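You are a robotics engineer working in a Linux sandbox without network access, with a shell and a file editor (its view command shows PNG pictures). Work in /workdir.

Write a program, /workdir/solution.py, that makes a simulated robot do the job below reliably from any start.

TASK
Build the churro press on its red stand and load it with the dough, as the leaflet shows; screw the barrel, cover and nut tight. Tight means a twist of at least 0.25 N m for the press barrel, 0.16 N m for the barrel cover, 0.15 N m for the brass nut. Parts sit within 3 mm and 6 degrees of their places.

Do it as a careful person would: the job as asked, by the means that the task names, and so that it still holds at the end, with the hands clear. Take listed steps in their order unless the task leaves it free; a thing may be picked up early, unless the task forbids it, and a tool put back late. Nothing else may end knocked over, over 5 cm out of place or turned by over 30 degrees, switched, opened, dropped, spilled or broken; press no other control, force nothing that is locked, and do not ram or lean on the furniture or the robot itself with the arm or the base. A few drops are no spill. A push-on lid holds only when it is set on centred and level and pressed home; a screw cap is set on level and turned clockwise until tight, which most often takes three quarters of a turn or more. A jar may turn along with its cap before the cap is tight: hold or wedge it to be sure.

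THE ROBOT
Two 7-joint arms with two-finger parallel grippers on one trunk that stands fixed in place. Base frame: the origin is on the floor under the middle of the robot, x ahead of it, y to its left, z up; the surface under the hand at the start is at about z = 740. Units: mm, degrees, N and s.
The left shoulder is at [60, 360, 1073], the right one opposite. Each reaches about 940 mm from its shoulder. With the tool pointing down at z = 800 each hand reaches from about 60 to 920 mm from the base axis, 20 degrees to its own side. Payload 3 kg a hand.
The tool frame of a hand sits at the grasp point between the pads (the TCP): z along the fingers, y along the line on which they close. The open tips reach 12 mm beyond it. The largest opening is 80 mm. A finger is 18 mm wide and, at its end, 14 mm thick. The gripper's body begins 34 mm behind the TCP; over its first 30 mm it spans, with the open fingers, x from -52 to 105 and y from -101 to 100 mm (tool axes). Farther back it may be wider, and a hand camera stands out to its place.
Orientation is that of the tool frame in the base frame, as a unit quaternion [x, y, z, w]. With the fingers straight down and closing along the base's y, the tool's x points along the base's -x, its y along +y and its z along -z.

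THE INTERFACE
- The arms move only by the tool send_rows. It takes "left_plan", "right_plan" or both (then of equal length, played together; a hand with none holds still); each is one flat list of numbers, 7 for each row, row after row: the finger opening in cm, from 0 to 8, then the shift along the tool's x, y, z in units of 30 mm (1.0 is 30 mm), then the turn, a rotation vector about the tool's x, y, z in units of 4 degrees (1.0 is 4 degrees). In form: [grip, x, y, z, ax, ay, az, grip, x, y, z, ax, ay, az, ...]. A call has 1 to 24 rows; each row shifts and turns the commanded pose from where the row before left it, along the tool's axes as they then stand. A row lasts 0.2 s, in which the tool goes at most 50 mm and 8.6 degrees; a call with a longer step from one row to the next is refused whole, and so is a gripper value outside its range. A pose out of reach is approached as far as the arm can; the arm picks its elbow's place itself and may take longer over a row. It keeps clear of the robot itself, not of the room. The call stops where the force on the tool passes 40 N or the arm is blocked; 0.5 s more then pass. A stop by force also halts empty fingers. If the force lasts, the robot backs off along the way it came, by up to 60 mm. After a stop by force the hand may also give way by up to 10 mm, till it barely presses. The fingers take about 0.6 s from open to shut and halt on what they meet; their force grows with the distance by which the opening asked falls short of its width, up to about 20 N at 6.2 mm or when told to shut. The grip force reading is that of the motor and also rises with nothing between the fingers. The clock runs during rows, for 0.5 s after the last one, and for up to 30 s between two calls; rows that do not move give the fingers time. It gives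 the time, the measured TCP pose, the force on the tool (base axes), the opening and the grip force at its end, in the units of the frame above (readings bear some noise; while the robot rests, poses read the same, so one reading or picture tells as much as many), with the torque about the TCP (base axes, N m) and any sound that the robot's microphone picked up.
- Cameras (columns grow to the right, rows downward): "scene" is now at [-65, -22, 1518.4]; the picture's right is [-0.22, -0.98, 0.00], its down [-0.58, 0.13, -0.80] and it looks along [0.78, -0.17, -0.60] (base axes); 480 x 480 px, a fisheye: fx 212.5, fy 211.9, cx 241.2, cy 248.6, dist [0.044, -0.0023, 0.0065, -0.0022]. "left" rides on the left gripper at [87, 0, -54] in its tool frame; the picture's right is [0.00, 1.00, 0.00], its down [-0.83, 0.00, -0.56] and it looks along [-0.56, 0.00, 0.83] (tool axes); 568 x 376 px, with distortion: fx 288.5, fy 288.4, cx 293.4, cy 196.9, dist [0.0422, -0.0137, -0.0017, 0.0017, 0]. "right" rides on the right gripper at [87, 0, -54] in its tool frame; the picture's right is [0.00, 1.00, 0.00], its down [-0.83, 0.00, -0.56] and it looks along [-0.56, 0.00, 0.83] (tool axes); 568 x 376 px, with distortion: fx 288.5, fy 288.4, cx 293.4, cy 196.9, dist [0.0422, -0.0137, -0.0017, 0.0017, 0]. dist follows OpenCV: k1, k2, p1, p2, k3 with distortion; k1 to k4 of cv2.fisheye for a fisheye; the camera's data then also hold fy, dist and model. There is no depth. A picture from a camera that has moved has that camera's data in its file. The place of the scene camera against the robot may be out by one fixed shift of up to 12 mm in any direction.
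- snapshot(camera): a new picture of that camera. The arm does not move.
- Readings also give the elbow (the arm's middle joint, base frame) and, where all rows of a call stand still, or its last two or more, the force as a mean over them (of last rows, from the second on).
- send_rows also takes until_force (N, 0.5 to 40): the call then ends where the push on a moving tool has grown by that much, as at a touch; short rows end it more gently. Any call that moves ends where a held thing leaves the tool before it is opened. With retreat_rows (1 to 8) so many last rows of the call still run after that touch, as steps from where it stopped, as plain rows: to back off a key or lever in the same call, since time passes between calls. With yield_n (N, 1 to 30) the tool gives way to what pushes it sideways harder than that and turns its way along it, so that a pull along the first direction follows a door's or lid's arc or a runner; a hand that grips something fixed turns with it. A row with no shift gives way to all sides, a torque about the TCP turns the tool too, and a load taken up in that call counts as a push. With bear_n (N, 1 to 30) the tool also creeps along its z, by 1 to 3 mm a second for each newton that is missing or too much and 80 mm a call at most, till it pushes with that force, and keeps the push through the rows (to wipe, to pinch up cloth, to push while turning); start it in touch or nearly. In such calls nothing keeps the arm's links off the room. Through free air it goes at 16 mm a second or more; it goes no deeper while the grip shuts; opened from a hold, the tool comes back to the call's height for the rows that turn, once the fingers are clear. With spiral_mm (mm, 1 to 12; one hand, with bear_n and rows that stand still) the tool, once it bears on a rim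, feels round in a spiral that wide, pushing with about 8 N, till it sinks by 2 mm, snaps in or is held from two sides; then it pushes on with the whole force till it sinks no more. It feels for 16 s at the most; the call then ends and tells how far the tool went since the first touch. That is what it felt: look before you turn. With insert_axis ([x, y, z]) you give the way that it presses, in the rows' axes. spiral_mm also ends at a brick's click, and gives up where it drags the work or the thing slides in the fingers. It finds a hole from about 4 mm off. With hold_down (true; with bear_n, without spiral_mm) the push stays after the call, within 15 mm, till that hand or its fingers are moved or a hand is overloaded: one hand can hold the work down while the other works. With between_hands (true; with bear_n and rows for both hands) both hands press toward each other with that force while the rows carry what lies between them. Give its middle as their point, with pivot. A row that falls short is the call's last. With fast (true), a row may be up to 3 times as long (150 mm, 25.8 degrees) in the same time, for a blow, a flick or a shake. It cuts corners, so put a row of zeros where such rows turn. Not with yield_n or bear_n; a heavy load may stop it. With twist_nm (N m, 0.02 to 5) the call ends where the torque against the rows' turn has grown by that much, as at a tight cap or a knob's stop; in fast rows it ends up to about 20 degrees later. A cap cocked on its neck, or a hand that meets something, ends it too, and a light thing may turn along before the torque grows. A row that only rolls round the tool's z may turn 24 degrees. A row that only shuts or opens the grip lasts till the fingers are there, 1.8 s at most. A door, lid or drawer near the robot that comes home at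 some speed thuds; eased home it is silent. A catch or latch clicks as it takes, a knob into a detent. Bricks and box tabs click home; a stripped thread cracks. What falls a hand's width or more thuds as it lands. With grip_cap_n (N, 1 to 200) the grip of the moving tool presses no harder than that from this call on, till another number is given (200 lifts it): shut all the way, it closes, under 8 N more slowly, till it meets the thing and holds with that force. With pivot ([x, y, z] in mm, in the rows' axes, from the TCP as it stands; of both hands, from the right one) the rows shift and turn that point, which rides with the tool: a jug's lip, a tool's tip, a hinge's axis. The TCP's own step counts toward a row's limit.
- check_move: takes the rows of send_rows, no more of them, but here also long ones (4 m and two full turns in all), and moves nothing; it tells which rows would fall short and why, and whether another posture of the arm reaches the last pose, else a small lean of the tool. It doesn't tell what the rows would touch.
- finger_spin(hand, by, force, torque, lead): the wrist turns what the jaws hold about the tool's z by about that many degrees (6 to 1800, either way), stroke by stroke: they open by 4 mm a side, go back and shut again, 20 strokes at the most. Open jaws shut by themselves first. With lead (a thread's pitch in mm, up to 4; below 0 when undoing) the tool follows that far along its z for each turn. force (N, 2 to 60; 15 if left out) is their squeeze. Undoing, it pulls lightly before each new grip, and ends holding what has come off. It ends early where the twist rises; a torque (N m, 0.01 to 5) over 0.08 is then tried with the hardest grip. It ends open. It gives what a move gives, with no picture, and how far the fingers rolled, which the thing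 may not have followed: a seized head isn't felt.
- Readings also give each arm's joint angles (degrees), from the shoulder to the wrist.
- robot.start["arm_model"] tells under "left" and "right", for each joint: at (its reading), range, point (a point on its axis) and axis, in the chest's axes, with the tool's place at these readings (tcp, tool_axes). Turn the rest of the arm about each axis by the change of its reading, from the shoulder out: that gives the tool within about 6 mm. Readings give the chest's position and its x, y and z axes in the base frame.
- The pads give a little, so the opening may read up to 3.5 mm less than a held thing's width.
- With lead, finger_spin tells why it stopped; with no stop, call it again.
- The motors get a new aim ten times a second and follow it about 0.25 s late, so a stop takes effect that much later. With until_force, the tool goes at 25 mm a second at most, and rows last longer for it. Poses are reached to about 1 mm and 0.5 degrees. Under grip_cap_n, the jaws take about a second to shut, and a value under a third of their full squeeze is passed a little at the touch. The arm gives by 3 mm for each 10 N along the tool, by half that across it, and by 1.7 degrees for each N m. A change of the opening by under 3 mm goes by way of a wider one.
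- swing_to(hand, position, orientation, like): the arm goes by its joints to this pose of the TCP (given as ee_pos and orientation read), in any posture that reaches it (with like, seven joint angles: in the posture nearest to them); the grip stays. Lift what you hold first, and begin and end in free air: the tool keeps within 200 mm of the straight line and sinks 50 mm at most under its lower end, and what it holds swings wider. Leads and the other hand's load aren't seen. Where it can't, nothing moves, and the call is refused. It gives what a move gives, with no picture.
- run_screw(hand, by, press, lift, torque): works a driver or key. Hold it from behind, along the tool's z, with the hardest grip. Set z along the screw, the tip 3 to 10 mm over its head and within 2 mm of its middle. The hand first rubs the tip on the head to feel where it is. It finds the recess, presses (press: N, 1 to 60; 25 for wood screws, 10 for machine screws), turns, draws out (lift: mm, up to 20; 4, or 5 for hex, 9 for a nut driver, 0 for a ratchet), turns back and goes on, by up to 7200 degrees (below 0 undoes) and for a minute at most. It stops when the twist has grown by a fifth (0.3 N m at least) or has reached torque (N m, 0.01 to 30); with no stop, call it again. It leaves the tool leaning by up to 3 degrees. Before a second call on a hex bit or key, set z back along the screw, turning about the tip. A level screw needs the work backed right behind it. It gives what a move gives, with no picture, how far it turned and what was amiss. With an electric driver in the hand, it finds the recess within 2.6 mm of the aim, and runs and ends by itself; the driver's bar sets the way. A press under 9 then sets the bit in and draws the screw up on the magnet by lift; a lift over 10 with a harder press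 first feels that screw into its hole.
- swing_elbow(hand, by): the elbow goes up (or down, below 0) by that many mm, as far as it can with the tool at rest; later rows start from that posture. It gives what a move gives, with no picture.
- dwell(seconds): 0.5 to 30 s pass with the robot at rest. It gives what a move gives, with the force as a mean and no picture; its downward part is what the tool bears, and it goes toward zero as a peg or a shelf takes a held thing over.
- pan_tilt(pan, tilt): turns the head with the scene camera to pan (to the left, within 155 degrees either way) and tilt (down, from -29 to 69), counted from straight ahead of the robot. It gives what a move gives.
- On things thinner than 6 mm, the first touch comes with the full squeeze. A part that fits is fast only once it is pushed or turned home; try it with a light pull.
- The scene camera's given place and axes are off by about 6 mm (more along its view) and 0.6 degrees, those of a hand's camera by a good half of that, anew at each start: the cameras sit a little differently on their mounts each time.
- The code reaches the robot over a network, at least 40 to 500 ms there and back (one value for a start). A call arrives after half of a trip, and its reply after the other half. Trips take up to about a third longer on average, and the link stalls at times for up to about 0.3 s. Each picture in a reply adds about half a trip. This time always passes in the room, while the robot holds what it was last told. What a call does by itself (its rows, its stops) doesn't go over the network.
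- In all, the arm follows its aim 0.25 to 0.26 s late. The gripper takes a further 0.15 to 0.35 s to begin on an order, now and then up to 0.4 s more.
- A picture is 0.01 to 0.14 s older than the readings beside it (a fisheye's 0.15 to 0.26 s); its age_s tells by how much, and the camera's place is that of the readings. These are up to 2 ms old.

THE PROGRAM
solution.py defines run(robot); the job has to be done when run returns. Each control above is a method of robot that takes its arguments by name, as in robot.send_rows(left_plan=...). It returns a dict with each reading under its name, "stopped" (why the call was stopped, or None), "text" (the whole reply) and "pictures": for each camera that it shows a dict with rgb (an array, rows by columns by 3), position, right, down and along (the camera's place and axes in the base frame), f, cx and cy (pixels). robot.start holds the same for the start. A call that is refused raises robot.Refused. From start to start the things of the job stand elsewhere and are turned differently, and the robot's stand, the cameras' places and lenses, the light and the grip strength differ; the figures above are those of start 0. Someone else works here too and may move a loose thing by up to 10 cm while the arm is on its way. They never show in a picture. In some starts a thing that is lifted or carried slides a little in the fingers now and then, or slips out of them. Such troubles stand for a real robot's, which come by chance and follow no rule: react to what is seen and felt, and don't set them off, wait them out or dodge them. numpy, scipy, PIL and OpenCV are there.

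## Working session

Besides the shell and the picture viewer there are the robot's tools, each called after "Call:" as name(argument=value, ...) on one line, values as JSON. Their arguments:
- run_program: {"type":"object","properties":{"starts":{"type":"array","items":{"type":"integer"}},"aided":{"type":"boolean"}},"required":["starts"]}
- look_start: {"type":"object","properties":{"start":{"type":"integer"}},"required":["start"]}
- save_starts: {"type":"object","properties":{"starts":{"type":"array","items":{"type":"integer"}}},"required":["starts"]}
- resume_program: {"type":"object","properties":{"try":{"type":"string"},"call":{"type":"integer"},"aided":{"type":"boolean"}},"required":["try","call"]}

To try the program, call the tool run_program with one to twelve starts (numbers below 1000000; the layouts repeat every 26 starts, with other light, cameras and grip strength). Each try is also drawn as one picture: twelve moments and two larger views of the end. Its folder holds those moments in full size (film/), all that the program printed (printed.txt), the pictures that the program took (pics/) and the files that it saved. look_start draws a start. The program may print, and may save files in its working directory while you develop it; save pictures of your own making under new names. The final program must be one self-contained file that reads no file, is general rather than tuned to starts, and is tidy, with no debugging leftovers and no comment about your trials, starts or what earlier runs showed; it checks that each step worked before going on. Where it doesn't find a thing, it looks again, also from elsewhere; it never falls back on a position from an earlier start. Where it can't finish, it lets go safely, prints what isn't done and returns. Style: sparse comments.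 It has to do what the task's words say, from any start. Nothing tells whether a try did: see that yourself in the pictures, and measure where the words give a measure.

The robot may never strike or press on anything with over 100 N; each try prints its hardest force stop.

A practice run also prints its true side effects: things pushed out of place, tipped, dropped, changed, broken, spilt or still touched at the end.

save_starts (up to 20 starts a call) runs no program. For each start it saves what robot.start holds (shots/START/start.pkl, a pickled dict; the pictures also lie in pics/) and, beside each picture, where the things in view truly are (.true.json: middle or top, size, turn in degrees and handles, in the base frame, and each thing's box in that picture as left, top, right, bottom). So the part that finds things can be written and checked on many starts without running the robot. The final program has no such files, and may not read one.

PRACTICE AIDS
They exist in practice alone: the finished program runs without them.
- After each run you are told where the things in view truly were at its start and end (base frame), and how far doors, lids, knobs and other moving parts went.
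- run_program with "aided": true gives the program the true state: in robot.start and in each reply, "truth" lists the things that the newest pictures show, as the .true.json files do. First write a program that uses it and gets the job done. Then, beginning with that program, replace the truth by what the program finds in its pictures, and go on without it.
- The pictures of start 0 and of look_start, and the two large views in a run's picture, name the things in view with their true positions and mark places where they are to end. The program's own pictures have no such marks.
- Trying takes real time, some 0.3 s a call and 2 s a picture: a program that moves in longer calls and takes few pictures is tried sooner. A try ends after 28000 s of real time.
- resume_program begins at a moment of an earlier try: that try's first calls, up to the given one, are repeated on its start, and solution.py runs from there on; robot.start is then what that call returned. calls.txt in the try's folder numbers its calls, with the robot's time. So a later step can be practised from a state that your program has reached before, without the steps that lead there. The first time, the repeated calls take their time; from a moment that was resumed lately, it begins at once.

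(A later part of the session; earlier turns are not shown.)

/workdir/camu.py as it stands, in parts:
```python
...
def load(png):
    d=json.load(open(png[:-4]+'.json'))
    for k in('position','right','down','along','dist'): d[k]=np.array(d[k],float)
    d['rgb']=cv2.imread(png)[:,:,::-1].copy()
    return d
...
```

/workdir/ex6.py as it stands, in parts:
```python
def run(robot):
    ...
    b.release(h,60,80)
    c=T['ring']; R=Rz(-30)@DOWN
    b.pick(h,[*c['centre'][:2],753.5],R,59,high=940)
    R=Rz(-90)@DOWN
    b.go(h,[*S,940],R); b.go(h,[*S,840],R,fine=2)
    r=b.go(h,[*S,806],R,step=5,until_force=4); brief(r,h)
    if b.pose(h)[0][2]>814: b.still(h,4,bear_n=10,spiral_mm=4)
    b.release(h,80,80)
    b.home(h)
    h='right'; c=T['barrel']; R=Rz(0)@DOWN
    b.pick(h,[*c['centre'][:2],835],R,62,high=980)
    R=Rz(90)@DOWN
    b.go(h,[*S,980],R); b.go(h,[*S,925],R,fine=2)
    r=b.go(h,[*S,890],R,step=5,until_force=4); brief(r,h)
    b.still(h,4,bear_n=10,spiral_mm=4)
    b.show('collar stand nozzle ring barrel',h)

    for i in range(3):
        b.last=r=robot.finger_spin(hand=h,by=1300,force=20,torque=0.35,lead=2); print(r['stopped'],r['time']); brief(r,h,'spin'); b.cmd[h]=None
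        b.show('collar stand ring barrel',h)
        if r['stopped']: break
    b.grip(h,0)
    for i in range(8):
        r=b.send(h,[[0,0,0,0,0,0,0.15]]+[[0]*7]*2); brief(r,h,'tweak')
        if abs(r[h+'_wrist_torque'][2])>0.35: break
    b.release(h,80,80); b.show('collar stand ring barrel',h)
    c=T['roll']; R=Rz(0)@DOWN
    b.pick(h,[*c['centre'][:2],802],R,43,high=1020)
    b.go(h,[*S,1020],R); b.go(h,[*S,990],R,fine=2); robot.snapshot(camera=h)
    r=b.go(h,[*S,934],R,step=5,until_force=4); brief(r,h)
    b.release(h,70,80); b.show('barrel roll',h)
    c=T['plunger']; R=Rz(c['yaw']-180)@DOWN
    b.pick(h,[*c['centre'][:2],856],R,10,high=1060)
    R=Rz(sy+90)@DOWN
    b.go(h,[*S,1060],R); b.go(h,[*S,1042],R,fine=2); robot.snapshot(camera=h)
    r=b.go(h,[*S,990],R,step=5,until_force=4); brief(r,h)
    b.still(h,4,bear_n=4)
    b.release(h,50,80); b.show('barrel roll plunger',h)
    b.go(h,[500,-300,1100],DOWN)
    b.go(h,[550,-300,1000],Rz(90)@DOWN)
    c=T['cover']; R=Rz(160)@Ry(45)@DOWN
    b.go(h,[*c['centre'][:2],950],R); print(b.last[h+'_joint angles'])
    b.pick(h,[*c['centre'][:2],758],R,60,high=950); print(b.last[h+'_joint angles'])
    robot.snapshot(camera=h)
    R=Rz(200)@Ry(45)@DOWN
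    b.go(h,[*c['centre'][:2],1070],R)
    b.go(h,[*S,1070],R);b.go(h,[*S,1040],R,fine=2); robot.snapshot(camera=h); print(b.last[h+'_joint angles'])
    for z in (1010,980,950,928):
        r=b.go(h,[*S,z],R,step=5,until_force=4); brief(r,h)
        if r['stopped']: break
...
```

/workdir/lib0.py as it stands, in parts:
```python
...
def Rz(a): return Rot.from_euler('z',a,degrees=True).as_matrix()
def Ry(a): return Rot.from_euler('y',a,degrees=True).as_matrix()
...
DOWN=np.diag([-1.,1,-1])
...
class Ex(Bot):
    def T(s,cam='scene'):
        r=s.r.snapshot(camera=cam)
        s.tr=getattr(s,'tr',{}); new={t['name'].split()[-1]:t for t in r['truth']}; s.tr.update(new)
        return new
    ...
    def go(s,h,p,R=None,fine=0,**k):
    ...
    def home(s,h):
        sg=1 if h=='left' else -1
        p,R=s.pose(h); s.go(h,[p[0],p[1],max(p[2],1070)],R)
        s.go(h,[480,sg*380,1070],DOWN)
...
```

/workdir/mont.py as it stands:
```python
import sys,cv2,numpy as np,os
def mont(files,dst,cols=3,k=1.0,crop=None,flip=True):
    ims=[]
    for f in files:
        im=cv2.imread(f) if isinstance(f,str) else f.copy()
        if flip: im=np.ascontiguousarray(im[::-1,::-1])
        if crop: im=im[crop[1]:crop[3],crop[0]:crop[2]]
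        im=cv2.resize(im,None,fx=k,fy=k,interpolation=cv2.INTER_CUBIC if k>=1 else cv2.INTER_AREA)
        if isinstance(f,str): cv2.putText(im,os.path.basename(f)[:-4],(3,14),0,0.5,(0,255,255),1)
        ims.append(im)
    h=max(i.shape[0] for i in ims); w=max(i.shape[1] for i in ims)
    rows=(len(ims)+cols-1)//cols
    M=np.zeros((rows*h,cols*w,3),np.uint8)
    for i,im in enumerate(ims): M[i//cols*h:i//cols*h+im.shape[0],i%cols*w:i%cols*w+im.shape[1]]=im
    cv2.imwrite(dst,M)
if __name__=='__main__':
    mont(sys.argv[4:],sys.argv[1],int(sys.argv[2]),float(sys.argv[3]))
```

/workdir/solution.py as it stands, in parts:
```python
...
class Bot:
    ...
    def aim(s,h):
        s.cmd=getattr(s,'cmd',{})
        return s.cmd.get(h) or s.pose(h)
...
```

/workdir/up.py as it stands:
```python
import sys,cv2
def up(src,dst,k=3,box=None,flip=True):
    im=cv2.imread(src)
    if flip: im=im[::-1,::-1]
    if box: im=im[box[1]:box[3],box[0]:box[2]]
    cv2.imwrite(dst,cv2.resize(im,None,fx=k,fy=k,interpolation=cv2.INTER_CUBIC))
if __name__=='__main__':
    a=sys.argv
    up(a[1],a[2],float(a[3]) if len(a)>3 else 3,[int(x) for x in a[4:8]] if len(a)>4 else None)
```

```bash
cd /workdir; for d in $(ls -d runs/* | tail -3); do echo $d; grep -v touch $d/printed.txt | cut -c1-200;  done; grep touch $d/printed.txt | head -2; d=$(ls -d runs/*_start14 | tail -1); f=$(ls $d/pics/*left.png | sed -n 2p); python3 up.py $f v/m1.png 5 180 120 420 260
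```

```text
runs/012_start10
  STOP  row 3 (left hand): the force on the tool passed its limit at 40 N (the readings are from after the stop); cmd is now the measured one
Traceback (most recent call last):
  File "solution.py", line 104, in run
    b.go(h,p+[0,0,150],R); b.go(h,p+[0,0,15],R,fine=1); b.go(h,p,R,step=8,fine=1); b.grip(h,0); w=[b.last[h+'_opening']]
                           ~~~~^^^^^^^^^^^^^^^^^^^^^^^
  File "solution.py", line 67, in go
    if r['stopped'] and not k: raise RuntimeError(r['stopped'])
                               ^^^^^^^^^^^^^^^^^^^^^^^^^^^^^^^^
RuntimeError: stopped in row 3 (left hand): the force on the tool passed its limit at 40 N (the readings are from after the stop); the commanded pose is now the measured one
runs/012_start14
0 753.5 [544.0, 229.0, 753.0] 0 [59.5, 59.5, 59.5, 59.5, 59.5, 59.5, 59.5, 59.5, ('z', np.float64(0.5))]
1 765 [545.0, 230.0, 753.0] 0 [47.1, 47.1, 47.1, 47.1, 47.1, 47.1, 47.1, 47.1, ('z', np.float64(0.2))]
2 753.5 [545.0, 230.0, 753.0] 0 [22.1, 22.1, 22.1, 22.1, 22.1, 22.1, 22.1, 22.1, ('z', np.float64(0.2))]
3 765 [548.0, 283.0, 753.0] 0 [47.4, 47.4, 47.4, 47.4, 47.4, 47.4, 47.4, 47.4, ('z', np.float64(-0.3))]
4 753.5 [547.0, 284.0, 753.0] 0 [59.0, 59.0, 59.0, 59.0, 59.0, 59.0, 59.0, 59.0, ('z', np.float64(-0.6))]
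5 765 [547.0, 285.0, 753.0] 0 [47.3, 47.3, 47.3, 47.3, 47.3, 47.3, 47.3, 47.3, ('z', np.float64(0.1))]
  STOP  row 2 (left hand): the held thing left the tool; cmd is now the measured one
6 753.5 [546.0, 284.0, 753.0] 0 [59.4, 59.4, 'LOST']
7 765 [538.0, 282.0, 753.0] 0 [47.6, 47.6, 47.6, 47.6, 47.6, 47.6, 47.6, 47.6, ('z', np.float64(-0.5))]
runs/012_start24
0 753.5 [604.0, 267.0, 753.0] 0 [59.2, 59.2, 59.2, 59.2, 59.2, 59.2, 59.2, 59.2, ('z', np.float64(0.2))]
1 765 [604.0, 267.0, 753.0] 0 [47.6, 47.6, 47.6, 47.6, 47.6, 47.6, 47.6, 47.6, ('z', np.float64(-0.3))]
2 753.5 [603.0, 267.0, 753.0] 0 [59.3, 59.3, 59.3, 59.3, 59.3, 59.3, 59.3, 59.3, ('z', np.float64(-0.2))]
3 765 [604.0, 268.0, 753.0] 0 [47.5, 47.5, 47.5, 47.5, 47.5, 47.5, 47.5, 47.5, ('z', np.float64(-0.5))]
4 753.5 [603.0, 267.0, 753.0] 0 [59.6, 59.6, 59.6, 59.6, 59.6, 59.6, 59.6, 59.6, ('z', np.float64(0.8))]
5 765 [603.0, 268.0, 753.0] 0 [47.6, 47.6, 47.6, 47.6, 47.6, 47.6, 47.6, 47.6, ('z', np.float64(-0.7))]
6 753.5 [602.0, 269.0, 753.0] 0 [59.4, 59.4, 59.4, 59.4, 59.4, 59.4, 59.4, 59.4, ('z', np.float64(-0.5))]
7 765 [602.0, 270.0, 753.0] 0 [47.0, 47.0, 47.0, 47.0, 47.0, 47.0, 47.0, 47.0, ('z', np.float64(-0.5))]
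  STOP  row 3 (left hand): touch; cmd now lies on the row's line, as far along as the tool got
  STOP  row 3 (left hand): touch; cmd now lies on the row's line, as far along as the tool got
```

View /workdir/v/m1.png

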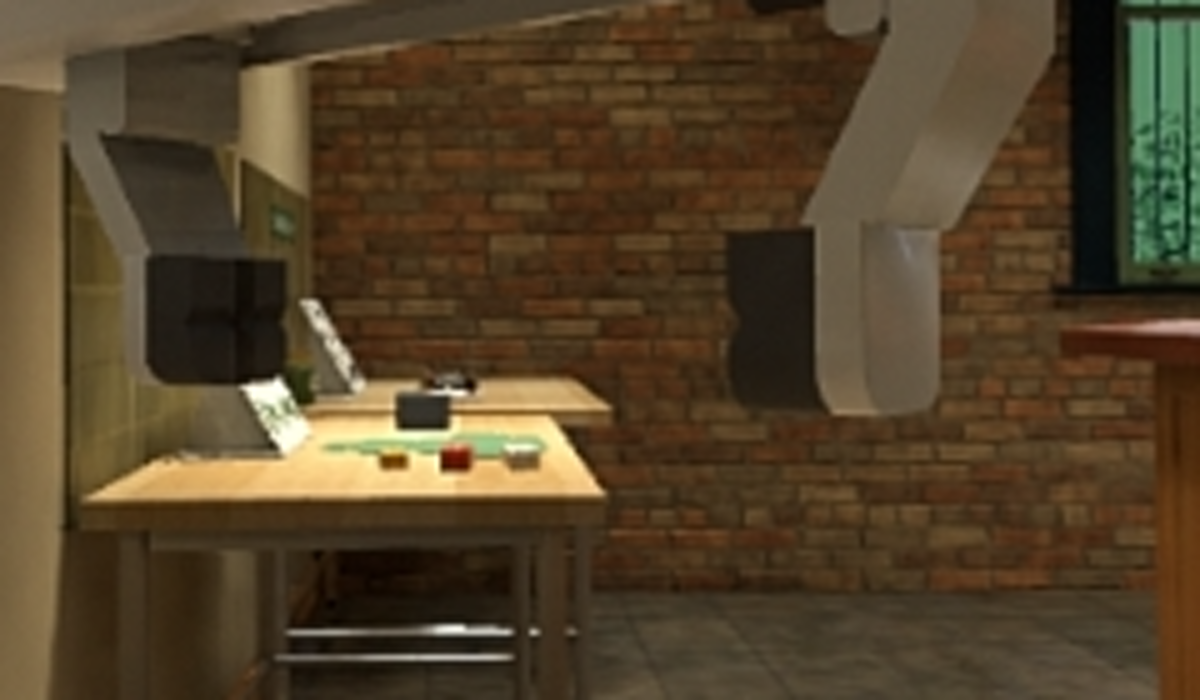

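```bash
cd /workdir; python3 - <<'E'
s=open('ex6.py').read()
s=s.replace("""    b.home(h)
    h='right'; c=T['barrel']; R=Rz(0)@DOWN""","""    c=T['barrel']; R=Rz(0)@DOWN""")
s=s.replace("    R=Rz(90)@DOWN\n    b.go(h,[*S,980]","    R=Rz(-45)@DOWN\n    b.go(h,[*S,980]")
s=s.replace("802],R,43","814],R,43")
s=s.replace("    c=T['plunger']; R=Rz(c['yaw']-180)@DOWN","    b.home(h); h='right'\n    c=T['plunger']; R=Rz(c['yaw']-90)@DOWN")
s=s.replace("R=Rz(160)@Ry(45)@DOWN","R=Rz(190)@Ry(45)@DOWN")
s=s.replace("    b.go(h,[*c['centre'][:2],950],R); print","    b.go(h,[550,-300,1000],R); b.go(h,[*c['centre'][:2],1000],R); print")
open('ex6.py','w').write(s)
E
cat lib0.py ex6.py > solution.py
```

```text
(no output)
```

Call:
run_program(starts=[24], aided=true)

```text
start 24: the program crashed; ended at 265 s after 134 calls; force stops 1, the hardest at 60 N; side effects: none; picture: runs/013_start24/film.png
truly, at the start (base frame, mm): press stand middle [558.0, -16.0, 772.0], turned -86.0 degrees; nozzle collar middle [604.0, 267.0, 753.0], turned 66.0 degrees; star nozzle middle [510.0, 144.0, 747.0], turned 56.0 degrees; sealing ring middle [428.0, 322.0, 743.0], turned 64.0 degrees; dough roll middle [772.0, 268.0, 781.0], turned -139.0 degrees; press plunger middle [685.0, 41.0, 808.0], turned 148.0 degrees; wooden handle middle [671.0, -302.0, 747.0], turned 122.0 degrees; press barrel middle [695.0, 473.0, 797.0], turned -167.0 degrees; barrel cover middle [775.0, -22.0, 752.0], turned -33.0 degrees; brass nut middle [764.0, -419.0, 750.0], turned -78.0 degrees; dough board middle [765.0, 313.0, 746.0], turned -88.0 degrees; churro press leaflet middle [957.0, -11.0, 873.0], turned -93.0 degrees
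truly, at the end (base frame, mm): press stand middle [559.0, -16.0, 772.0], turned -86.0 degrees; nozzle collar middle [559.0, -16.0, 799.0], turned -87.0 degrees; star nozzle middle [559.0, -16.0, 815.0], turned 57.0 degrees; dough roll middle [772.0, 268.0, 781.0], turned -139.0 degrees; press plunger middle [685.0, 41.0, 808.0], turned 148.0 degrees; wooden handle middle [671.0, -302.0, 747.0], turned 122.0 degrees; press barrel middle [559.0, -16.0, 861.0], turned 134.0 degrees; barrel cover middle [775.0, -22.0, 752.0], turned -33.0 degrees; dough board middle [765.0, 313.0, 746.0], turned -88.0 degrees; churro press leaflet middle [957.0, -11.0, 873.0], turned -93.0 degrees
 268. 814.] [-109.8 -144.3  204.5] [-34.6, 89.2, 108.1, 94.3, -88.0, 107.8, -208.7]
   grip [662.2, 123.7, 1018.5] yaw 91.3 F [-0.17, 0.03, -0.19] M [0.0, 0.02, -0.01] w 0.0 22.6
SHORT left [772. 268. 834.] [-109.8 -144.3  184.5] [-34.6, 89.2, 108.1, 94.3, -88.0, 107.8, -208.7]
SHORT left [np.float64(772.0), np.float64(268.0), 1020] [-109.8 -144.3   -1.5] [-34.6, 89.2, 108.1, 94.3, -88.0, 107.8, -208.7]
   lifted [662.2, 123.7, 1018.5] yaw 91.3 F [0.02, 0.13, 0.03] M [-0.02, 0.02, 0.01] w 0.0 23.0
SHORT left [np.float64(558.0), np.float64(-16.0), 1020] [104.2 139.7  -1.5] [-34.6, 89.2, 108.1, 94.3, -88.0, 107.8, -208.7]
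SHORT left [np.float64(558.0), np.float64(-16.0), 990] [104.2 139.7  28.5] [-34.6, 89.2, 108.1, 94.3, -88.0, 107.8, -208.7]
    [662.2, 123.7, 1018.5] yaw 91.3 F [-0.5, 0.3, -0.7] M [-0.02, 0.01, -0.01] w 0.0 22.9 left hand out of reach, approached as far as the arm can: row 1 (row 1: joint 7 at its end (1 is at the shoulder); short by 5.0 mm and 2.0 degrees)
SHORT left [ 662.2  123.7 1098.5] [  0.6   1.2 -64.5] [-33.5, 89.5, 110.5, 92.8, -88.4, 110.4, -208.6]
   TRUE ('barrel', ([559.0, -16.0, 861.0], 134.0, 0)) ('roll', ([772.0, 268.0, 781.0], -139.0, 0))
SHORT left [np.float64(662.8), np.float64(124.9), 1070] [ -0.8   0.4 -19.3] [-31.5, 91.5, 114.5, 91.7, -90.8, 114.4, -208.7]
SHORT left [480, 380, 1070] [ 182.  -254.8  -19.2] [-31.5, 91.4, 114.5, 91.6, -90.8, 114.5, -208.7]
  STOP  row 11 (left hand): the force on the tool passed its limit at 60 N (the readings are from after the stop) (hand on the other arm); cmd is now the measured one
Traceback (most recent call last):
  File "solution.py", line 141, in run
    b.pick(h,[*c['centre'][:2],856],R,10,high=1060)
    ~~~~~~^^^^^^^^^^^^^^^^^^^^^^^^^^^^^^^^^^^^^^^^^
  File "solution.py", line 83, in pick
    s.go(h,[p[0],p[1],high],R); s.go(h,p+[0,0,25],R,fine=1); s.go(h,p,R,step=8,fine=2)
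    ~~~~^^^^^^^^^^^^^^^^^^^^^^
  File "solution.py", line 67, in go
    if r['stopped'] and not k: raise RuntimeError(r['stopped'])
                               ^^^^^^^^^^^^^^^^^^^^^^^^^^^^^^^^
RuntimeError: stopped in row 11 (left hand): the force on the tool passed its limit at 60 N (the readings are from after the stop) (hand on the other arm); the commanded pose is now the measured one
```

```bash
cd /workdir; d=$(ls -d runs/* | tail -1); cat $d/printed.txt | cut -c1-330 | grep -v 'touch; cmd' | head -62; tail -1 $d/calls.txt; python3 mont.py v/m1.png 4 0.75 $(ls $d/pics/*.png | tail -n +6)
```

```text
   grip [603.9, 266.6, 753.1] yaw 66.0 F [0.11, 0.04, 0.26] M [0.07, -0.05, -0.03] w 59.4 28.9
   lifted [603.6, 265.2, 940.7] yaw 66.0 F [0.03, 0.03, -1.62] M [0.03, -0.04, 0.03] w 59.4 29.4
    [557.3, -16.1, 809.9] yaw -85.8 F [0.4, -0.1, -2.4] M [0.0, 0.0, -0.01] w 59.4 29.0
  STOP  row 4 (left hand): it sank and bears again, or is held from two sides; cmd is now the measured one
   still [558.9, -16.2, 798.4] yaw -86.6 F [-0.5, 1.61, 5.31] M [0.02, 0.0, 0.03] w 59.4 29.3 the left tool went since the first touch: [1.0, -0.3, -0.6]
   grip [509.2, 144.4, 757.2] yaw 0.1 F [-0.07, 0.04, 0.15] M [0.05, 0.0, 0.0] w 35.0 29.0
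   lifted [510.6, 143.8, 940.3] yaw 0.1 F [-0.03, 0.1, -1.1] M [0.01, 0.03, 0.02] w 35.0 29.1
    [559.1, -16.3, 825.0] yaw 0.1 F [0.8, -0.4, 0.1] M [0.02, -0.04, -0.03] w 35.0 28.8
   grip [428.5, 322.1, 754.2] yaw -30.3 F [0.01, 0.01, 0.01] M [-0.03, 0.04, 0.02] w 58.1 29.4
   lifted [428.7, 323.2, 940.5] yaw -30.3 F [0.03, 0.1, -0.04] M [0.02, -0.04, 0.01] w 58.1 29.0
    [557.5, -15.9, 818.5] yaw -90.2 F [0.7, -0.2, 0.2] M [0.01, 0.02, 0.0] w 58.1 29.3
  STOP  row 4 (left hand): it sank and bears again, or is held from two sides; cmd is now the measured one
   still [557.0, -14.8, 811.4] yaw -90.6 F [-0.69, -0.07, 7.06] M [-0.01, 0.01, 0.03] w 58.1 29.1 the left tool went since the first touch: [-0.9, 0.8, -0.1]
   grip [694.8, 472.8, 835.8] yaw -0.3 F [0.37, 0.05, 0.06] M [-0.06, 0.01, 0.01] w 57.0 28.7
   lifted [693.7, 474.3, 978.9] yaw -0.3 F [-0.01, 0.06, -2.32] M [0.02, 0.01, 0.02] w 57.0 29.0
    [558.3, -15.6, 906.3] yaw -44.9 F [0.6, 0.2, -3.1] M [-0.09, -0.08, 0.04] w 57.0 28.5
   still [560.0, -15.7, 905.1] yaw -49.0 F [-0.42, 0.0, 5.75] M [-0.24, -0.09, 0.06] w 56.9 27.7 the left tool went since the first touch: [1.6, -0.5, -0.8]
   TRUE ('collar', ([559.0, -16.0, 799.0], -86.0, 1)) ('stand', ([558.0, -16.0, 772.0], -86.0, 0)) ('nozzle', ([559.0, -16.0, 815.0], 57.0, 1)) ('ring', ([558.0, -15.0, 801.0], 5.0, 1)) ('barrel', ([560.0, -16.0, 867.0], 142.0, 1))
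the twist at the wrist rose to the torque asked for 222.0
   spin [558.0, -15.9, 900.1] yaw -179.2 F [0.06, 0.14, 0.19] M [0.01, 0.0, -0.01] w 72.0 0.0 fingers rolled: 1062.0 strokes: 8 stopped: the twist at the wrist rose to the torque asked for
   TRUE ('collar', ([559.0, -16.0, 799.0], -85.0, 0)) ('stand', ([559.0, -16.0, 772.0], -86.0, 0)) ('ring', ([558.0, -15.0, 801.0], 5.0, 0)) ('barrel', ([559.0, -16.0, 861.0], 136.0, 0))
   tweak [558.0, -15.9, 900.0] yaw -179.9 F [-0.04, 0.22, 0.57] M [-0.03, -0.05, 0.02] w 57.9 28.4
   tweak [558.2, -15.9, 900.0] yaw 179.5 F [-0.13, 0.43, 2.59] M [0.05, -0.03, -0.01] w 57.9 29.1
   tweak [558.2, -15.9, 900.0] yaw 179.5 F [-0.07, 0.3, 2.7] M [-0.08, 0.0, 0.22] w 57.9 29.0
   tweak [558.1, -15.9, 900.0] yaw 179.1 F [-0.58, 0.48, 3.32] M [-0.07, -0.01, 0.36] w 57.9 29.4
   TRUE ('collar', ([559.0, -16.0, 799.0], -87.0, 0)) ('stand', ([559.0, -16.0, 772.0], -86.0, 0)) ('ring', ([558.0, -15.0, 801.0], 4.0, 0)) ('barrel', ([559.0, -16.0, 861.0], 134.0, 0))
SHORT left [np.float64(772.0), np.float64(268.0), 1020] [-108.9 -143.8   -0.3] [-34.9, 88.2, 107.4, 94.1, -87.0, 106.9, -208.9]
SHORT left [772. 268. 839.] [-109.8 -144.3  179.5] [-34.6, 89.2, 108.1, 94.3, -88.0, 107.8, -208.7]
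SHORT left [772. 268. 814.] [-109.8 -144.3  204.5] [-34.6, 89.2, 108.1, 94.3, -88.0, 107.8, -208.7]
   grip [662.2, 123.7, 1018.5] yaw 91.3 F [-0.17, 0.03, -0.19] M [0.0, 0.02, -0.01] w 0.0 22.6
SHORT left [772. 268. 834.] [-109.8 -144.3  184.5] [-34.6, 89.2, 108.1, 94.3, -88.0, 107.8, -208.7]
SHORT left [np.float64(772.0), np.float64(268.0), 1020] [-109.8 -144.3   -1.5] [-34.6, 89.2, 108.1, 94.3, -88.0, 107.8, -208.7]
   lifted [662.2, 123.7, 1018.5] yaw 91.3 F [0.02, 0.13, 0.03] M [-0.02, 0.02, 0.01] w 0.0 23.0
SHORT left [np.float64(558.0), np.float64(-16.0), 1020] [104.2 139.7  -1.5] [-34.6, 89.2, 108.1, 94.3, -88.0, 107.8, -208.7]
SHORT left [np.float64(558.0), np.float64(-16.0), 990] [104.2 139.7  28.5] [-34.6, 89.2, 108.1, 94.3, -88.0, 107.8, -208.7]
    [662.2, 123.7, 1018.5] yaw 91.3 F [-0.5, 0.3, -0.7] M [-0.02, 0.01, -0.01] w 0.0 22.9 left hand out of reach, approached as far as the arm can: row 1 (row 1: joint 7 at its end (1 is at the shoulder); short by 5.0 mm and 2.0 degrees)
SHORT left [ 662.2  123.7 1098.5] [  0.6   1.2 -64.5] [-33.5, 89.5, 110.5, 92.8, -88.4, 110.4, -208.6]
   TRUE ('barrel', ([559.0, -16.0, 861.0], 134.0, 0)) ('roll', ([772.0, 268.0, 781.0], -139.0, 0))
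SHORT left [np.float64(662.8), np.float64(124.9), 1070] [ -0.8   0.4 -19.3] [-31.5, 91.5, 114.5, 91.7, -90.8, 114.4, -208.7]
SHORT left [480, 380, 1070] [ 182.  -254.8  -19.2] [-31.5, 91.4, 114.5, 91.6, -90.8, 114.5, -208.7]
  STOP  row 11 (left hand): the force on the tool passed its limit at 60 N (the readings are from after the stop) (hand on the other arm); cmd is now the measured one
Traceback (most recent call last):
  File "solution.py", line 141, in run
    b.pick(h,[*c['centre'][:2],856],R,10,high=1060)
    ~~~~~~^^^^^^^^^^^^^^^^^^^^^^^^^^^^^^^^^^^^^^^^^
  File "solution.py", line 83, in pick
    s.go(h,[p[0],p[1],high],R); s.go(h,p+[0,0,25],R,fine=1); s.go(h,p,R,step=8,fine=2)
    ~~~~^^^^^^^^^^^^^^^^^^^^^^
  File "solution.py", line 67, in go
    if r['stopped'] and not k: raise RuntimeError(r['stopped'])
                               ^^^^^^^^^^^^^^^^^^^^^^^^^^^^^^^^
RuntimeError: stopped in row 11 (left hand): the force on the tool passed its limit at 60 N (the readings are from after the stop) (hand on the other arm); the commanded pose is now the measured one
134 264.5 s send_rows
```

```bash
mkdir -p /workdir/src; cd /workdir; cat > src/a_base.py <<'E'
"""Builds the churro press on its stand, following the ten steps of the leaflet."""
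from collections import namedtuple

import cv2
import numpy as np
from scipy import ndimage
from scipy.spatial.transform import Rotation

TABLE = 740.0
UP = np.array([0.0, 0.0, 1.0])


class Trouble(Exception):
    """A step did not go as planned."""


def vec(*values):
    return np.hstack(values).astype(float)


def norm(v):
    return np.linalg.norm(v, axis=-1)


def wrap(angle, period=360.0):
    return (angle + period / 2) % period - period / 2


def turn(rotvec):
    return Rotation.from_rotvec(rotvec, degrees=True).as_matrix()


def rotvec(matrix):
    return Rotation.from_matrix(matrix).as_rotvec(degrees=True)


def about_z(angle):
    c, s = np.cos(np.radians(angle)), np.sin(np.radians(angle))
    return np.array([[c, -s, 0], [s, c, 0], [0, 0, 1]])


def about_y(angle):
    c, s = np.cos(np.radians(angle)), np.sin(np.radians(angle))
    return np.array([[c, 0, s], [0, 1, 0], [-s, 0, c]])


def bearing(v):
    return float(np.degrees(np.arctan2(v[1], v[0])))


class Frame(namedtuple('Frame', 'pos rot')):
    def points(self, local):
        return local @ self.rot.T + self.pos

    def local(self, points):
        return (points - self.pos) @ self.rot

    def then(self, other):
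        return Frame(self.points(other.pos), self.rot @ other.rot)

    def inverse(self):
        return Frame(-self.pos @ self.rot, self.rot.T)

    @property
    def yaw(self):
        return bearing(self.rot[:, 0])

    @property
    def lean(self):
        return float(np.degrees(np.arccos(np.clip(self.rot[2, 2], -1, 1))))


class Pose(namedtuple('Pose', 'pos yaw tilt', defaults=[0.0])):
    """A tool pose whose fingers close level. Yaw is not wrapped; a positive tilt raises the camera."""

    @property
    def frame(self):
        return Frame(self.pos, about_z(self.yaw) @ about_y(self.tilt + 180))

    def at(self, z):
        return self._replace(pos=vec(self.pos[:2], z))

    def raised(self, dz):
        return self.at(self.pos[2] + dz)

    def towards(self, other, t):
        return Pose(*(a + (b - a) * t for a, b in zip(self, other)))

E
cat > src/c_motion.py <<'E'

# ---------------------------------------------------------------- the arms

class Lost(Trouble):
    """The held part left the fingers."""


class Link:
    """Passes calls to the robot and keeps its latest readings."""

    def __init__(self, robot):
        self.robot = robot
        self.now = robot.start

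    def __call__(self, control, **arguments):
        try:
            reply = getattr(self.robot, control)(**arguments)
        except self.robot.Refused as refusal:
            raise Trouble(f'{control} was refused: {refusal}') from None
        if 'left_ee_pos' in reply:
            self.now = reply
        return reply


class Kinematics:
    HOME = np.array([0.0, -15, 0, 138, 0, 57, 0])

    def __init__(self, start, name):
        model = start['arm_model'][name]
        self.side = 1 if name == 'left' else -1
        self.zero, self.limits = np.array(model['at']), np.array(model['range'])
        self.points = np.array(model['point']) + start['chest position']
        self.axes = np.array(model['axis']) / norm(model['axis'])[:, None]
        self.tool = Frame(np.array(model['tcp']) + start['chest position'], np.array(model['tool_axes']).T)
        self.shoulder = self.points[0]

    def forward(self, joints):
        rot = np.tile(np.eye(3), (len(joints), 1, 1))
        shift = np.zeros((len(joints), 3))
        points, axes = [], []
        for point, axis, angle in zip(self.points, self.axes, (joints - self.zero).T):
            points.append(rot @ point + shift)
            axes.append(rot @ axis)
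            rot = rot @ turn(angle[:, None] * axis)
            shift = points[-1] - rot @ point
        return rot @ self.tool.pos + shift, rot @ self.tool.rot, np.stack(points, 1), np.stack(axes, 1)

    def heading(self, pos):
        return bearing(pos - self.shoulder)

    def solve(self, poses):
        """Joint angles near the usual posture, and whether they reach each pose."""
        pos = np.array([p.pos for p in poses])
        rot = np.array([p.frame.rot for p in poses])
        heading = np.array([self.heading(p.pos) for p in poses])
        seed = np.tile([0.0, 15, 0, 110, 0, 55, 0], (len(poses), 1))
        seed[:, 0] = -self.side * heading * 0.7
        seed[:, 2] = -self.side * heading * 0.3
        seed[:, 6] = self.side * (np.array([p.yaw for p in poses]) - heading)
        low, high = self.limits.T + [[6], [-6]]
        low[3] = 36
        joints = np.clip(seed, low, high)
        for i in range(30):
            at, axes_at, points, axes = self.forward(joints)
            error = np.hstack([(pos - at) / 4, rotvec(rot @ axes_at.transpose(0, 2, 1))])
            jac = np.concatenate([np.radians(np.cross(axes, at[:, None] - points)) / 4, axes], 2)
            pull = 0.02 if i < 15 else 0.0
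            step = np.linalg.solve(jac @ jac.transpose(0, 2, 1) + (pull + 0.003) * np.eye(7),
                                   jac @ error[..., None] + pull * (seed - joints)[..., None])[..., 0]
            step *= np.minimum(1, 20 / (np.abs(step).max(1, keepdims=True) + 1e-9))
            joints = np.clip(joints + step, low, high)
        same_winding = np.abs(joints[:, 6] - seed[:, 6]) < 110
        return joints, (norm(error) < 0.3) & same_winding

    def strain(self, poses):
        """How awkward each pose is: about 0 in the middle of the range, infinite out of reach."""
        joints, reached = self.solve(poses)
        room = np.minimum(joints - self.limits[:, 0], self.limits[:, 1] - joints)
        room[:, 3] = np.minimum(room[:, 3] + 10, joints[:, 3] - 22)
        cost = (np.maximum(0, 1 - room / 40) ** 2).sum(1) + (joints[:, 4] / 150) ** 2
        return np.where(reached, cost, np.inf)


class Arm:
    def __init__(self, link, name):
        self.link, self.name = link, name
        self.kin = Kinematics(link.robot.start, name)
        self.side = self.kin.side
        self.rest = Pose(vec(470, self.side * 470, 1100), 0.0)
        self.jaws = float(np.clip(self.read('opening'), 0, 80))
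        self.sync()

    def read(self, key):
        return np.array(self.link.now[f'{self.name}_{key}'], float)

    @property
    def frame(self):
        return Frame(self.read('ee_pos'), Rotation.from_quat(self.read('orientation')).as_matrix())

    @property
    def pose(self):
        pos, rot = self.frame
        wound = self.kin.heading(pos) + self.side * self.read('joint angles')[6]
        yaw = wound + wrap(bearing(rot[:, 1]) - 90 - wound)
        return Pose(pos, yaw, float(np.degrees(np.arctan2(rot[2, 0], -rot[2, 2]))))

    @property
    def force(self):
        return self.read('mean force' if f'{self.name}_mean force' in self.link.now else 'force')

    def sync(self):
        self.aim, self.aim_frame = self.pose, self.frame

    def send(self, poses, **options):
        """Plays one row for each pose and returns why it stopped, if it did."""
        for first in range(0, len(poses), 24):
            rows = []
            for pose in poses[first:first + 24]:
                step = self.aim_frame.inverse().then(pose.frame)
                rows += [self.jaws / 10, *step.pos / 30, *rotvec(step.rot) / 4]
                self.aim, self.aim_frame = pose, pose.frame
            try:
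                reply = self.link('send_rows', **{f'{self.name}_plan': [float(v) for v in rows]}, **options)
            except Trouble:
                self.sync()
                raise
            stop = reply['stopped'] or ('out of reach' if 'out of reach' in reply['text'] else None)
            if stop or 'bear_n' in options:
                self.sync()
            if stop and 'left the tool' in stop:
                raise Lost('the part slipped out of the fingers')
            if stop:
                return stop
        return None

    def line(self, goals, speed=40.0, spin=8.0):
        """Rows through the goals, easing in and out of each leg."""
        poses, last = [], self.aim
        for goal in goals:
            swing = np.hypot(goal.yaw - last.yaw, goal.tilt - last.tilt)
            only_rolls = abs(goal.tilt) + abs(last.tilt) < 0.01 and norm(goal.pos - last.pos) < 0.01
            count = max(norm(goal.pos - last.pos) / speed, swing / (2.5 * spin if only_rolls else spin))
            steps = np.ones(max(1, int(np.ceil(count + (1 if count > 1.5 else 0)))))
            if count > 1.5:
                steps[[0, -1]] = 0.6, 0.4
            poses += [last.towards(goal, t) for t in np.cumsum(steps) / steps.sum()]
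            last = goal
        return poses

    def move(self, *goals, speed=40.0, spin=7.5):
        stop = self.send(self.line(goals, speed, spin))
        if stop:
            raise Trouble(f'the {self.name} arm was held up: {stop}')

    def feel(self, goal, force=4.0, speed=5.0):
        """Moves slowly and tells whether it met something on the way."""
        return bool(self.send(self.line([goal], speed), until_force=force))

    def pause(self, rows=1, **options):
        return self.send([self.aim] * rows, **options)

    def settle(self, goal, within=0.5):
        """Comes to rest at the goal, correcting by the measured pose."""
        self.move(goal, speed=20)
        for _ in range(4):
            if norm(self.pose.pos - goal.pos) < within and abs(self.pose.yaw - goal.yaw) < 0.4:
                break
            self.pause()
            self.sync()
            if norm(self.pose.pos - goal.pos) >= within or abs(self.pose.yaw - goal.yaw) >= 0.4:
                self.move(goal)

    def set_jaws(self, width):
        self.jaws = float(np.clip(width, 0, 80))
        self.pause()
        return float(self.read('opening'))

    def park(self):
        if norm(self.pose.pos - self.rest.pos) > 10 or abs(self.pose.yaw) + abs(self.pose.tilt) > 3:
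            self.move(self.aim.at(max(self.aim.pos[2], 1080)), self.rest)

E
cat > ex8.py <<'E'
np.set_printoptions(precision=2, suppress=True, linewidth=200)
def brief(a,tag=''):
    r=a.link.now; p=a.pose
    known=('chest','head','elbow','joint','time','ee_pos','orientation','force','torque','opening','stopped in','stops so')
    extra=[l for l in r['text'].split('\n') if not any(k in l.split(':')[0] for k in known)]
    print('  ',tag,'t',r['time'],p.pos,'yaw %.1f %.1f'%(p.yaw,p.tilt),'F',a.force,'M',a.read('wrist_torque'),'w',a.read('opening'),*extra,(r['stopped'] or '')[:75])
def truth(link,cam='scene'):
    return {t['name'].split()[-1]:t for t in link('snapshot',camera=cam)['truth']}
def show(link,names,cam='scene'):
    T=truth(link,cam); print('   TRUE',*[(n,T.get(n) and (T[n]['centre'],T[n]['yaw'],T[n]['tilt'])) for n in names.split()])
def pick(a,c,z,yaw,w,high,tilt=0):
    g=Pose(vec(c['centre'][:2],z),yaw,tilt); a.jaws=min(80,w+24)
    a.move(a.aim.at(max(high,a.aim.pos[2])),g.at(high),g.raised(20)); a.settle(g.raised(10)); a.feel(g); a.set_jaws(0); brief(a,'grip')
    a.move(g.raised(15),speed=10); a.move(g.at(high))
def release(a,w,up=60):
    a.set_jaws(w); a.move(a.aim.raised(15),speed=10); a.move(a.aim.raised(up))
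def insert(a,S,yaw,high,z0,zs,tilt=0,sp=4):
    g=Pose(vec(S,zs),yaw,tilt); a.move(g.at(high),g.at(z0+10)); a.settle(g.at(z0)); a.feel(g.raised(-3)); brief(a,'touch')
    if a.pose.pos[2]>zs+1.5: a.pause(4,bear_n=9,spiral_mm=sp,insert_axis=list(-a.frame.rot[2])); brief(a,'spiral')
def run(robot):
    link=Link(robot); L=Arm(link,'left'); R=Arm(link,'right'); L.park(); R.park(); link('pan_tilt',pan=0,tilt=45); T=truth(link)
    S=np.array(T['stand']['centre'][:2]); sy=T['stand']['yaw']; a=L
    pick(a,T['collar'],765,T['collar']['yaw'],47,940); insert(a,S,sy,940,835,811); release(a,70,100)
    pick(a,T['nozzle'],757,0,36,940); insert(a,S,0,940,835,825); release(a,60,100)
    pick(a,T['ring'],753.5,-30,59,940); insert(a,S,-90,940,840,811.5); release(a,80,100)
    pick(a,T['barrel'],840,0,58,980); insert(a,S,-45,980,928,910)
    link('finger_spin',hand='left',by=1500,force=20,torque=0.35,lead=2); a.sync(); a.jaws=72; brief(a,'spin'); release(a,80,80)
    pick(a,T['roll'],814,0,43,1020); insert(a,S,0,1020,990,934); release(a,70,80); show(link,'barrel roll',a.name)
    a.park(); a=R
    pick(a,T['plunger'],856,T['plunger']['yaw']-90,10,1060); insert(a,S,sy+90,1060,1042,996); release(a,50,80); show(link,'barrel roll plunger',a.name)
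    a.move(Pose(vec(600,-300,1080),100),Pose(vec(700,-250,1000),190,45))
    pick(a,T['cover'],758,190,60,1000,45); print(a.read('joint angles'),a.kin.solve([a.aim])); link('snapshot',camera='right')
    a.move(a.aim.at(1070)); g=Pose(vec(S,1042),215,45); a.move(g.at(1070)); a.settle(g); link('snapshot',camera='right')
    for z in (1010,980,950,925):
        t=a.feel(g.at(z)); brief(a,'down')
        if t: break
    show(link,'barrel roll plunger cover',a.name); dn=list(-g.frame.rot[2])
    if a.pose.pos[2]>935.5: a.pause(4,bear_n=6,spiral_mm=2,insert_axis=dn); brief(a,'spiral'); show(link,'barrel roll plunger cover',a.name)
    for k in range(14):
        z=a.pose.pos[2]; e=Pose(vec(S,z-0.6),105,45)
        stop=a.send(a.line([e],spin=7.5),twist_nm=0.25,**(dict(bear_n=4,insert_axis=dn) if k==0 else {})); brief(a,'stroke')
        if k==0: print(a.read('joint angles'),a.kin.solve([a.aim]))
        if stop: break
        z=a.pose.pos[2]; a.set_jaws(76); a.move(g.at(z)); a.set_jaws(0)
        if k%3==0: show(link,'barrel plunger cover',a.name)
    for i in range(8):
        a.send([a.aim._replace(yaw=a.aim.yaw-0.5)]*3); brief(a,'tweak')
        if abs(a.read('wrist_torque')[2])>0.22: break
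    show(link,'stand barrel plunger cover',a.name)
    a.set_jaws(80); a.move(a.aim._replace(pos=a.aim.pos-a.frame.rot[:,2]*100),speed=25); a.move(Pose(vec(560,-330,1080),90))
    pick(a,T['handle'],754,T['handle']['yaw']-180,24,1070); P=truth(link)['plunger']; print(P)
    yaw=wrap(P['yaw'],90); g=Pose(vec(P['centre'][:2],1036),yaw); a.move(g.at(1070)); a.settle(g); link('snapshot',camera='right'); a.feel(g.at(998)); brief(a,'handle')
    if a.pose.pos[2]>1003: a.pause(4,bear_n=6,spiral_mm=2); brief(a,'spiral')
    release(a,50,70); show(link,'plunger handle',a.name)
    pick(a,T['nut'],754,wrap(T['nut']['yaw']+22.5,45),26,1070); P=truth(link)['plunger']
    g=Pose(vec(P['centre'][:2],1036),100); a.move(g.at(1070)); a.settle(g); link('snapshot',camera='right'); a.feel(g.at(1010)); brief(a,'nut'); show(link,'plunger handle nut',a.name)
    a.pause(4,bear_n=6,spiral_mm=2); brief(a,'spiral'); show(link,'plunger handle nut',a.name)
    for i in range(5):
        link('finger_spin',hand='right',by=360,force=15,torque=0.2,lead=1); a.sync(); brief(a,'spin'); show(link,'plunger handle nut',a.name)
        if link.now['stopped']: break
E
cat src/a_base.py src/c_motion.py ex8.py > solution.py
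cat > t_ik.py <<'E'
exec(open('src/a_base.py').read()+open('src/c_motion.py').read())
import pickle,time
np.set_printoptions(precision=1, suppress=True, linewidth=200)
d=pickle.load(open('shots/0/start.pkl','rb'))
for n,ps in (('right',[Pose(vec(560,-120,1000),0),Pose(vec(560,-120,1000),90),Pose(vec(866,-74,920),0,-20),Pose(vec(752,11,1050),0),Pose(vec(558,-16,935),215,45),Pose(vec(558,-16,935),105,45)]),('left',[Pose(vec(752,11,1050),0),Pose(vec(752,11,1070),0),Pose(vec(560,116.6,1090.6),-90,-56),Pose(vec(312,160,810),0,-20),Pose(vec(334,160,753),0)])):
    k=Kinematics(d,n); t=time.time(); print(*k.solve(ps),k.strain(ps),time.time()-t,sep='\n')
E
python3 t_ik.py
```

```text
[[  18.     5.8    7.7  122.4   -1.    51.9   26.3]
 [  18.     5.8    7.7  122.4   -1.    51.9  -63.7]
 [  21.3   61.9   -1.4   49.2   -7.5   50.3   24.7]
 [  26.6   58.1    4.8   36.    -4.1   90.6   29.1]
 [  29.8   18.7    5.7  139.9    3.5  -23.5 -184.4]
 [  46.7   32.4   -1.    95.2  -37.4   81.5  -43.7]]
[ True  True  True False  True  True]
[0.  0.  0.1 inf 0.7 0.1]
0.03034353256225586
[[  24.3   51.     5.4   44.1   -4.2   85.1   28.1]
 [  24.7   53.4    5.3   36.8   -4.3   89.9   27.9]
 [  12.7   -2.4   -0.2  127.6   66.4   62.  -115.5]
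 [  11.4    5.1   18.5  161.5 -108.1   12.   113. ]
 [  35.4   18.6   -0.3  162.9   -4.2   -1.5   39.3]]
[ True  True  True False  True]
[0.2 0.4 0.2 inf 0.3]
0.027815580368041992
```

Call:
run_program(starts=[24], aided=true)

```text
start 24: the program crashed; ended at 346 s after 213 calls; force stops 1, the hardest at 40 N; side effects: press dough on the floor; press handle is still touched; picture: runs/014_start24/film.png
truly, at the start (base frame, mm): press stand middle [558.0, -16.0, 772.0], turned -86.0 degrees; nozzle collar middle [604.0, 267.0, 753.0], turned 66.0 degrees; star nozzle middle [510.0, 144.0, 747.0], turned 56.0 degrees; sealing ring middle [428.0, 322.0, 743.0], turned 64.0 degrees; dough roll middle [772.0, 268.0, 781.0], turned -139.0 degrees; press plunger middle [685.0, 41.0, 808.0], turned 148.0 degrees; wooden handle middle [671.0, -302.0, 747.0], turned 122.0 degrees; press barrel middle [695.0, 473.0, 797.0], turned -167.0 degrees; barrel cover middle [775.0, -22.0, 752.0], turned -33.0 degrees; brass nut middle [764.0, -419.0, 750.0], turned -78.0 degrees; dough board middle [765.0, 313.0, 746.0], turned -88.0 degrees; churro press leaflet middle [957.0, -11.0, 873.0], turned -93.0 degrees
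truly, at the end (base frame, mm): press stand middle [558.0, -16.0, 772.0], turned -86.0 degrees; nozzle collar middle [553.0, -28.0, 785.0], turned -89.0 degrees; sealing ring middle [557.0, -28.0, 785.0], turned 94.0 degrees; press plunger middle [651.0, 205.0, 754.0], turned 109.0 degrees; wooden handle middle [652.0, 142.0, 1062.0], turned -170.0 degrees; press barrel middle [620.0, -27.0, 784.0], turned 91.0 degrees; barrel cover middle [841.0, 43.0, 770.0], turned 178.0 degrees; brass nut middle [764.0, -419.0, 750.0], turned -78.0 degrees; dough board middle [765.0, 313.0, 746.0], turned -88.0 degrees; churro press leaflet middle [957.0, -11.0, 873.0], turned -93.0 degrees
ray([ True]))
   TRUE ('barrel', ([620.0, -27.0, 784.0], 91.0, 91)) ('plunger', ([651.0, 205.0, 754.0], 109.0, 100)) ('cover', ([841.0, 43.0, 770.0], 178.0, 90))
   stroke t 284.1 [558.4 -16.9 899. ] yaw 104.5 45.0 F [ 0.2 -0.1 -0.9] M [-0.01 -0.05 -0.02] w 0.2 
   stroke t 295.7 [558.2 -16.8 901. ] yaw 105.0 45.4 F [0.1 0.8 1.4] M [0.03 0.03 0.  ] w 0.0 
   stroke t 303.9 [558.9 -15.9 901.3] yaw 206.6 44.7 F [-0.7  1.8  0.5] M [-0.06  0.01 -0.09] w 0.2 stopped in row 3 (right hand): the torque grew by the amount asked; the com
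   tweak t 305.1 [559.9 -16.5 902.1] yaw 206.1 44.8 F [ 0.11  0.11 -0.11] M [ 0.   -0.01 -0.02] w 0.2 
   tweak t 306.4 [559.8 -16.4 902. ] yaw 205.5 44.7 F [ 0.12 -0.3   0.01] M [ 0.01 -0.02  0.01] w 0.2 
   tweak t 307.6 [559.8 -16.4 902. ] yaw 205.0 44.8 F [ 0.13 -0.26  0.01] M [0.   0.01 0.  ] w 0.2 
   tweak t 308.8 [559.9 -16.6 902. ] yaw 204.5 44.8 F [-0.21 -0.03 -0.08] M [-0.01 -0.01 -0.03] w 0.2 
   tweak t 310.0 [560.1 -17.  901.6] yaw 204.1 44.9 F [0.14 0.17 0.25] M [0.02 0.01 0.01] w 0.2 
   tweak t 311.3 [560.1 -16.9 901.7] yaw 203.6 44.8 F [ 0.49 -0.01 -0.21] M [-0.01 -0.03  0.03] w 0.2 
   tweak t 312.5 [560.1 -16.9 901.7] yaw 203.1 44.9 F [-0.21 -0.03 -0.02] M [-0.02 -0.02  0.  ] w 0.2 
   tweak t 313.7 [560.  -16.7 901.6] yaw 202.6 44.8 F [ 0.31 -0.37 -0.19] M [ 0.01 -0.04  0.01] w 0.2 
   TRUE ('stand', ([558.0, -16.0, 772.0], -86.0, 0)) ('barrel', ([620.0, -27.0, 784.0], 91.0, 91)) ('plunger', ([651.0, 205.0, 754.0], 109.0, 100)) ('cover', ([841.0, 43.0, 770.0], 178.0, 90))
   grip t 339.2 [ 670.7 -302.2  754.4] yaw -58.1 -0.2 F [-0.19 -0.09  0.12] M [-0.02  0.02  0.02] w 23.6 
{'name': 'press plunger', 'centre': [651.0, 205.0, 754.0], 'size': [47.0, 47.0, 136.0], 'yaw': 109.0, 'tilt': 100, 'foot_top_z': [716.0, 792.0]}
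Traceback (most recent call last):
  File "solution.py", line 321, in run
    yaw=wrap(P['yaw'],90); g=Pose(vec(P['centre'][:2],1036),yaw); a.move(g.at(1070)); a.settle(g); link('snapshot',camera='right'); a.feel(g.at(998)); brief(a,'handle')
                                                                  ~~~~~~^^^^^^^^^^^^
  File "solution.py", line 241, in move
    raise Trouble(f'the {self.name} arm was held up: {stop}')
<run_path>.Trouble: the right arm was held up: out of reach
```

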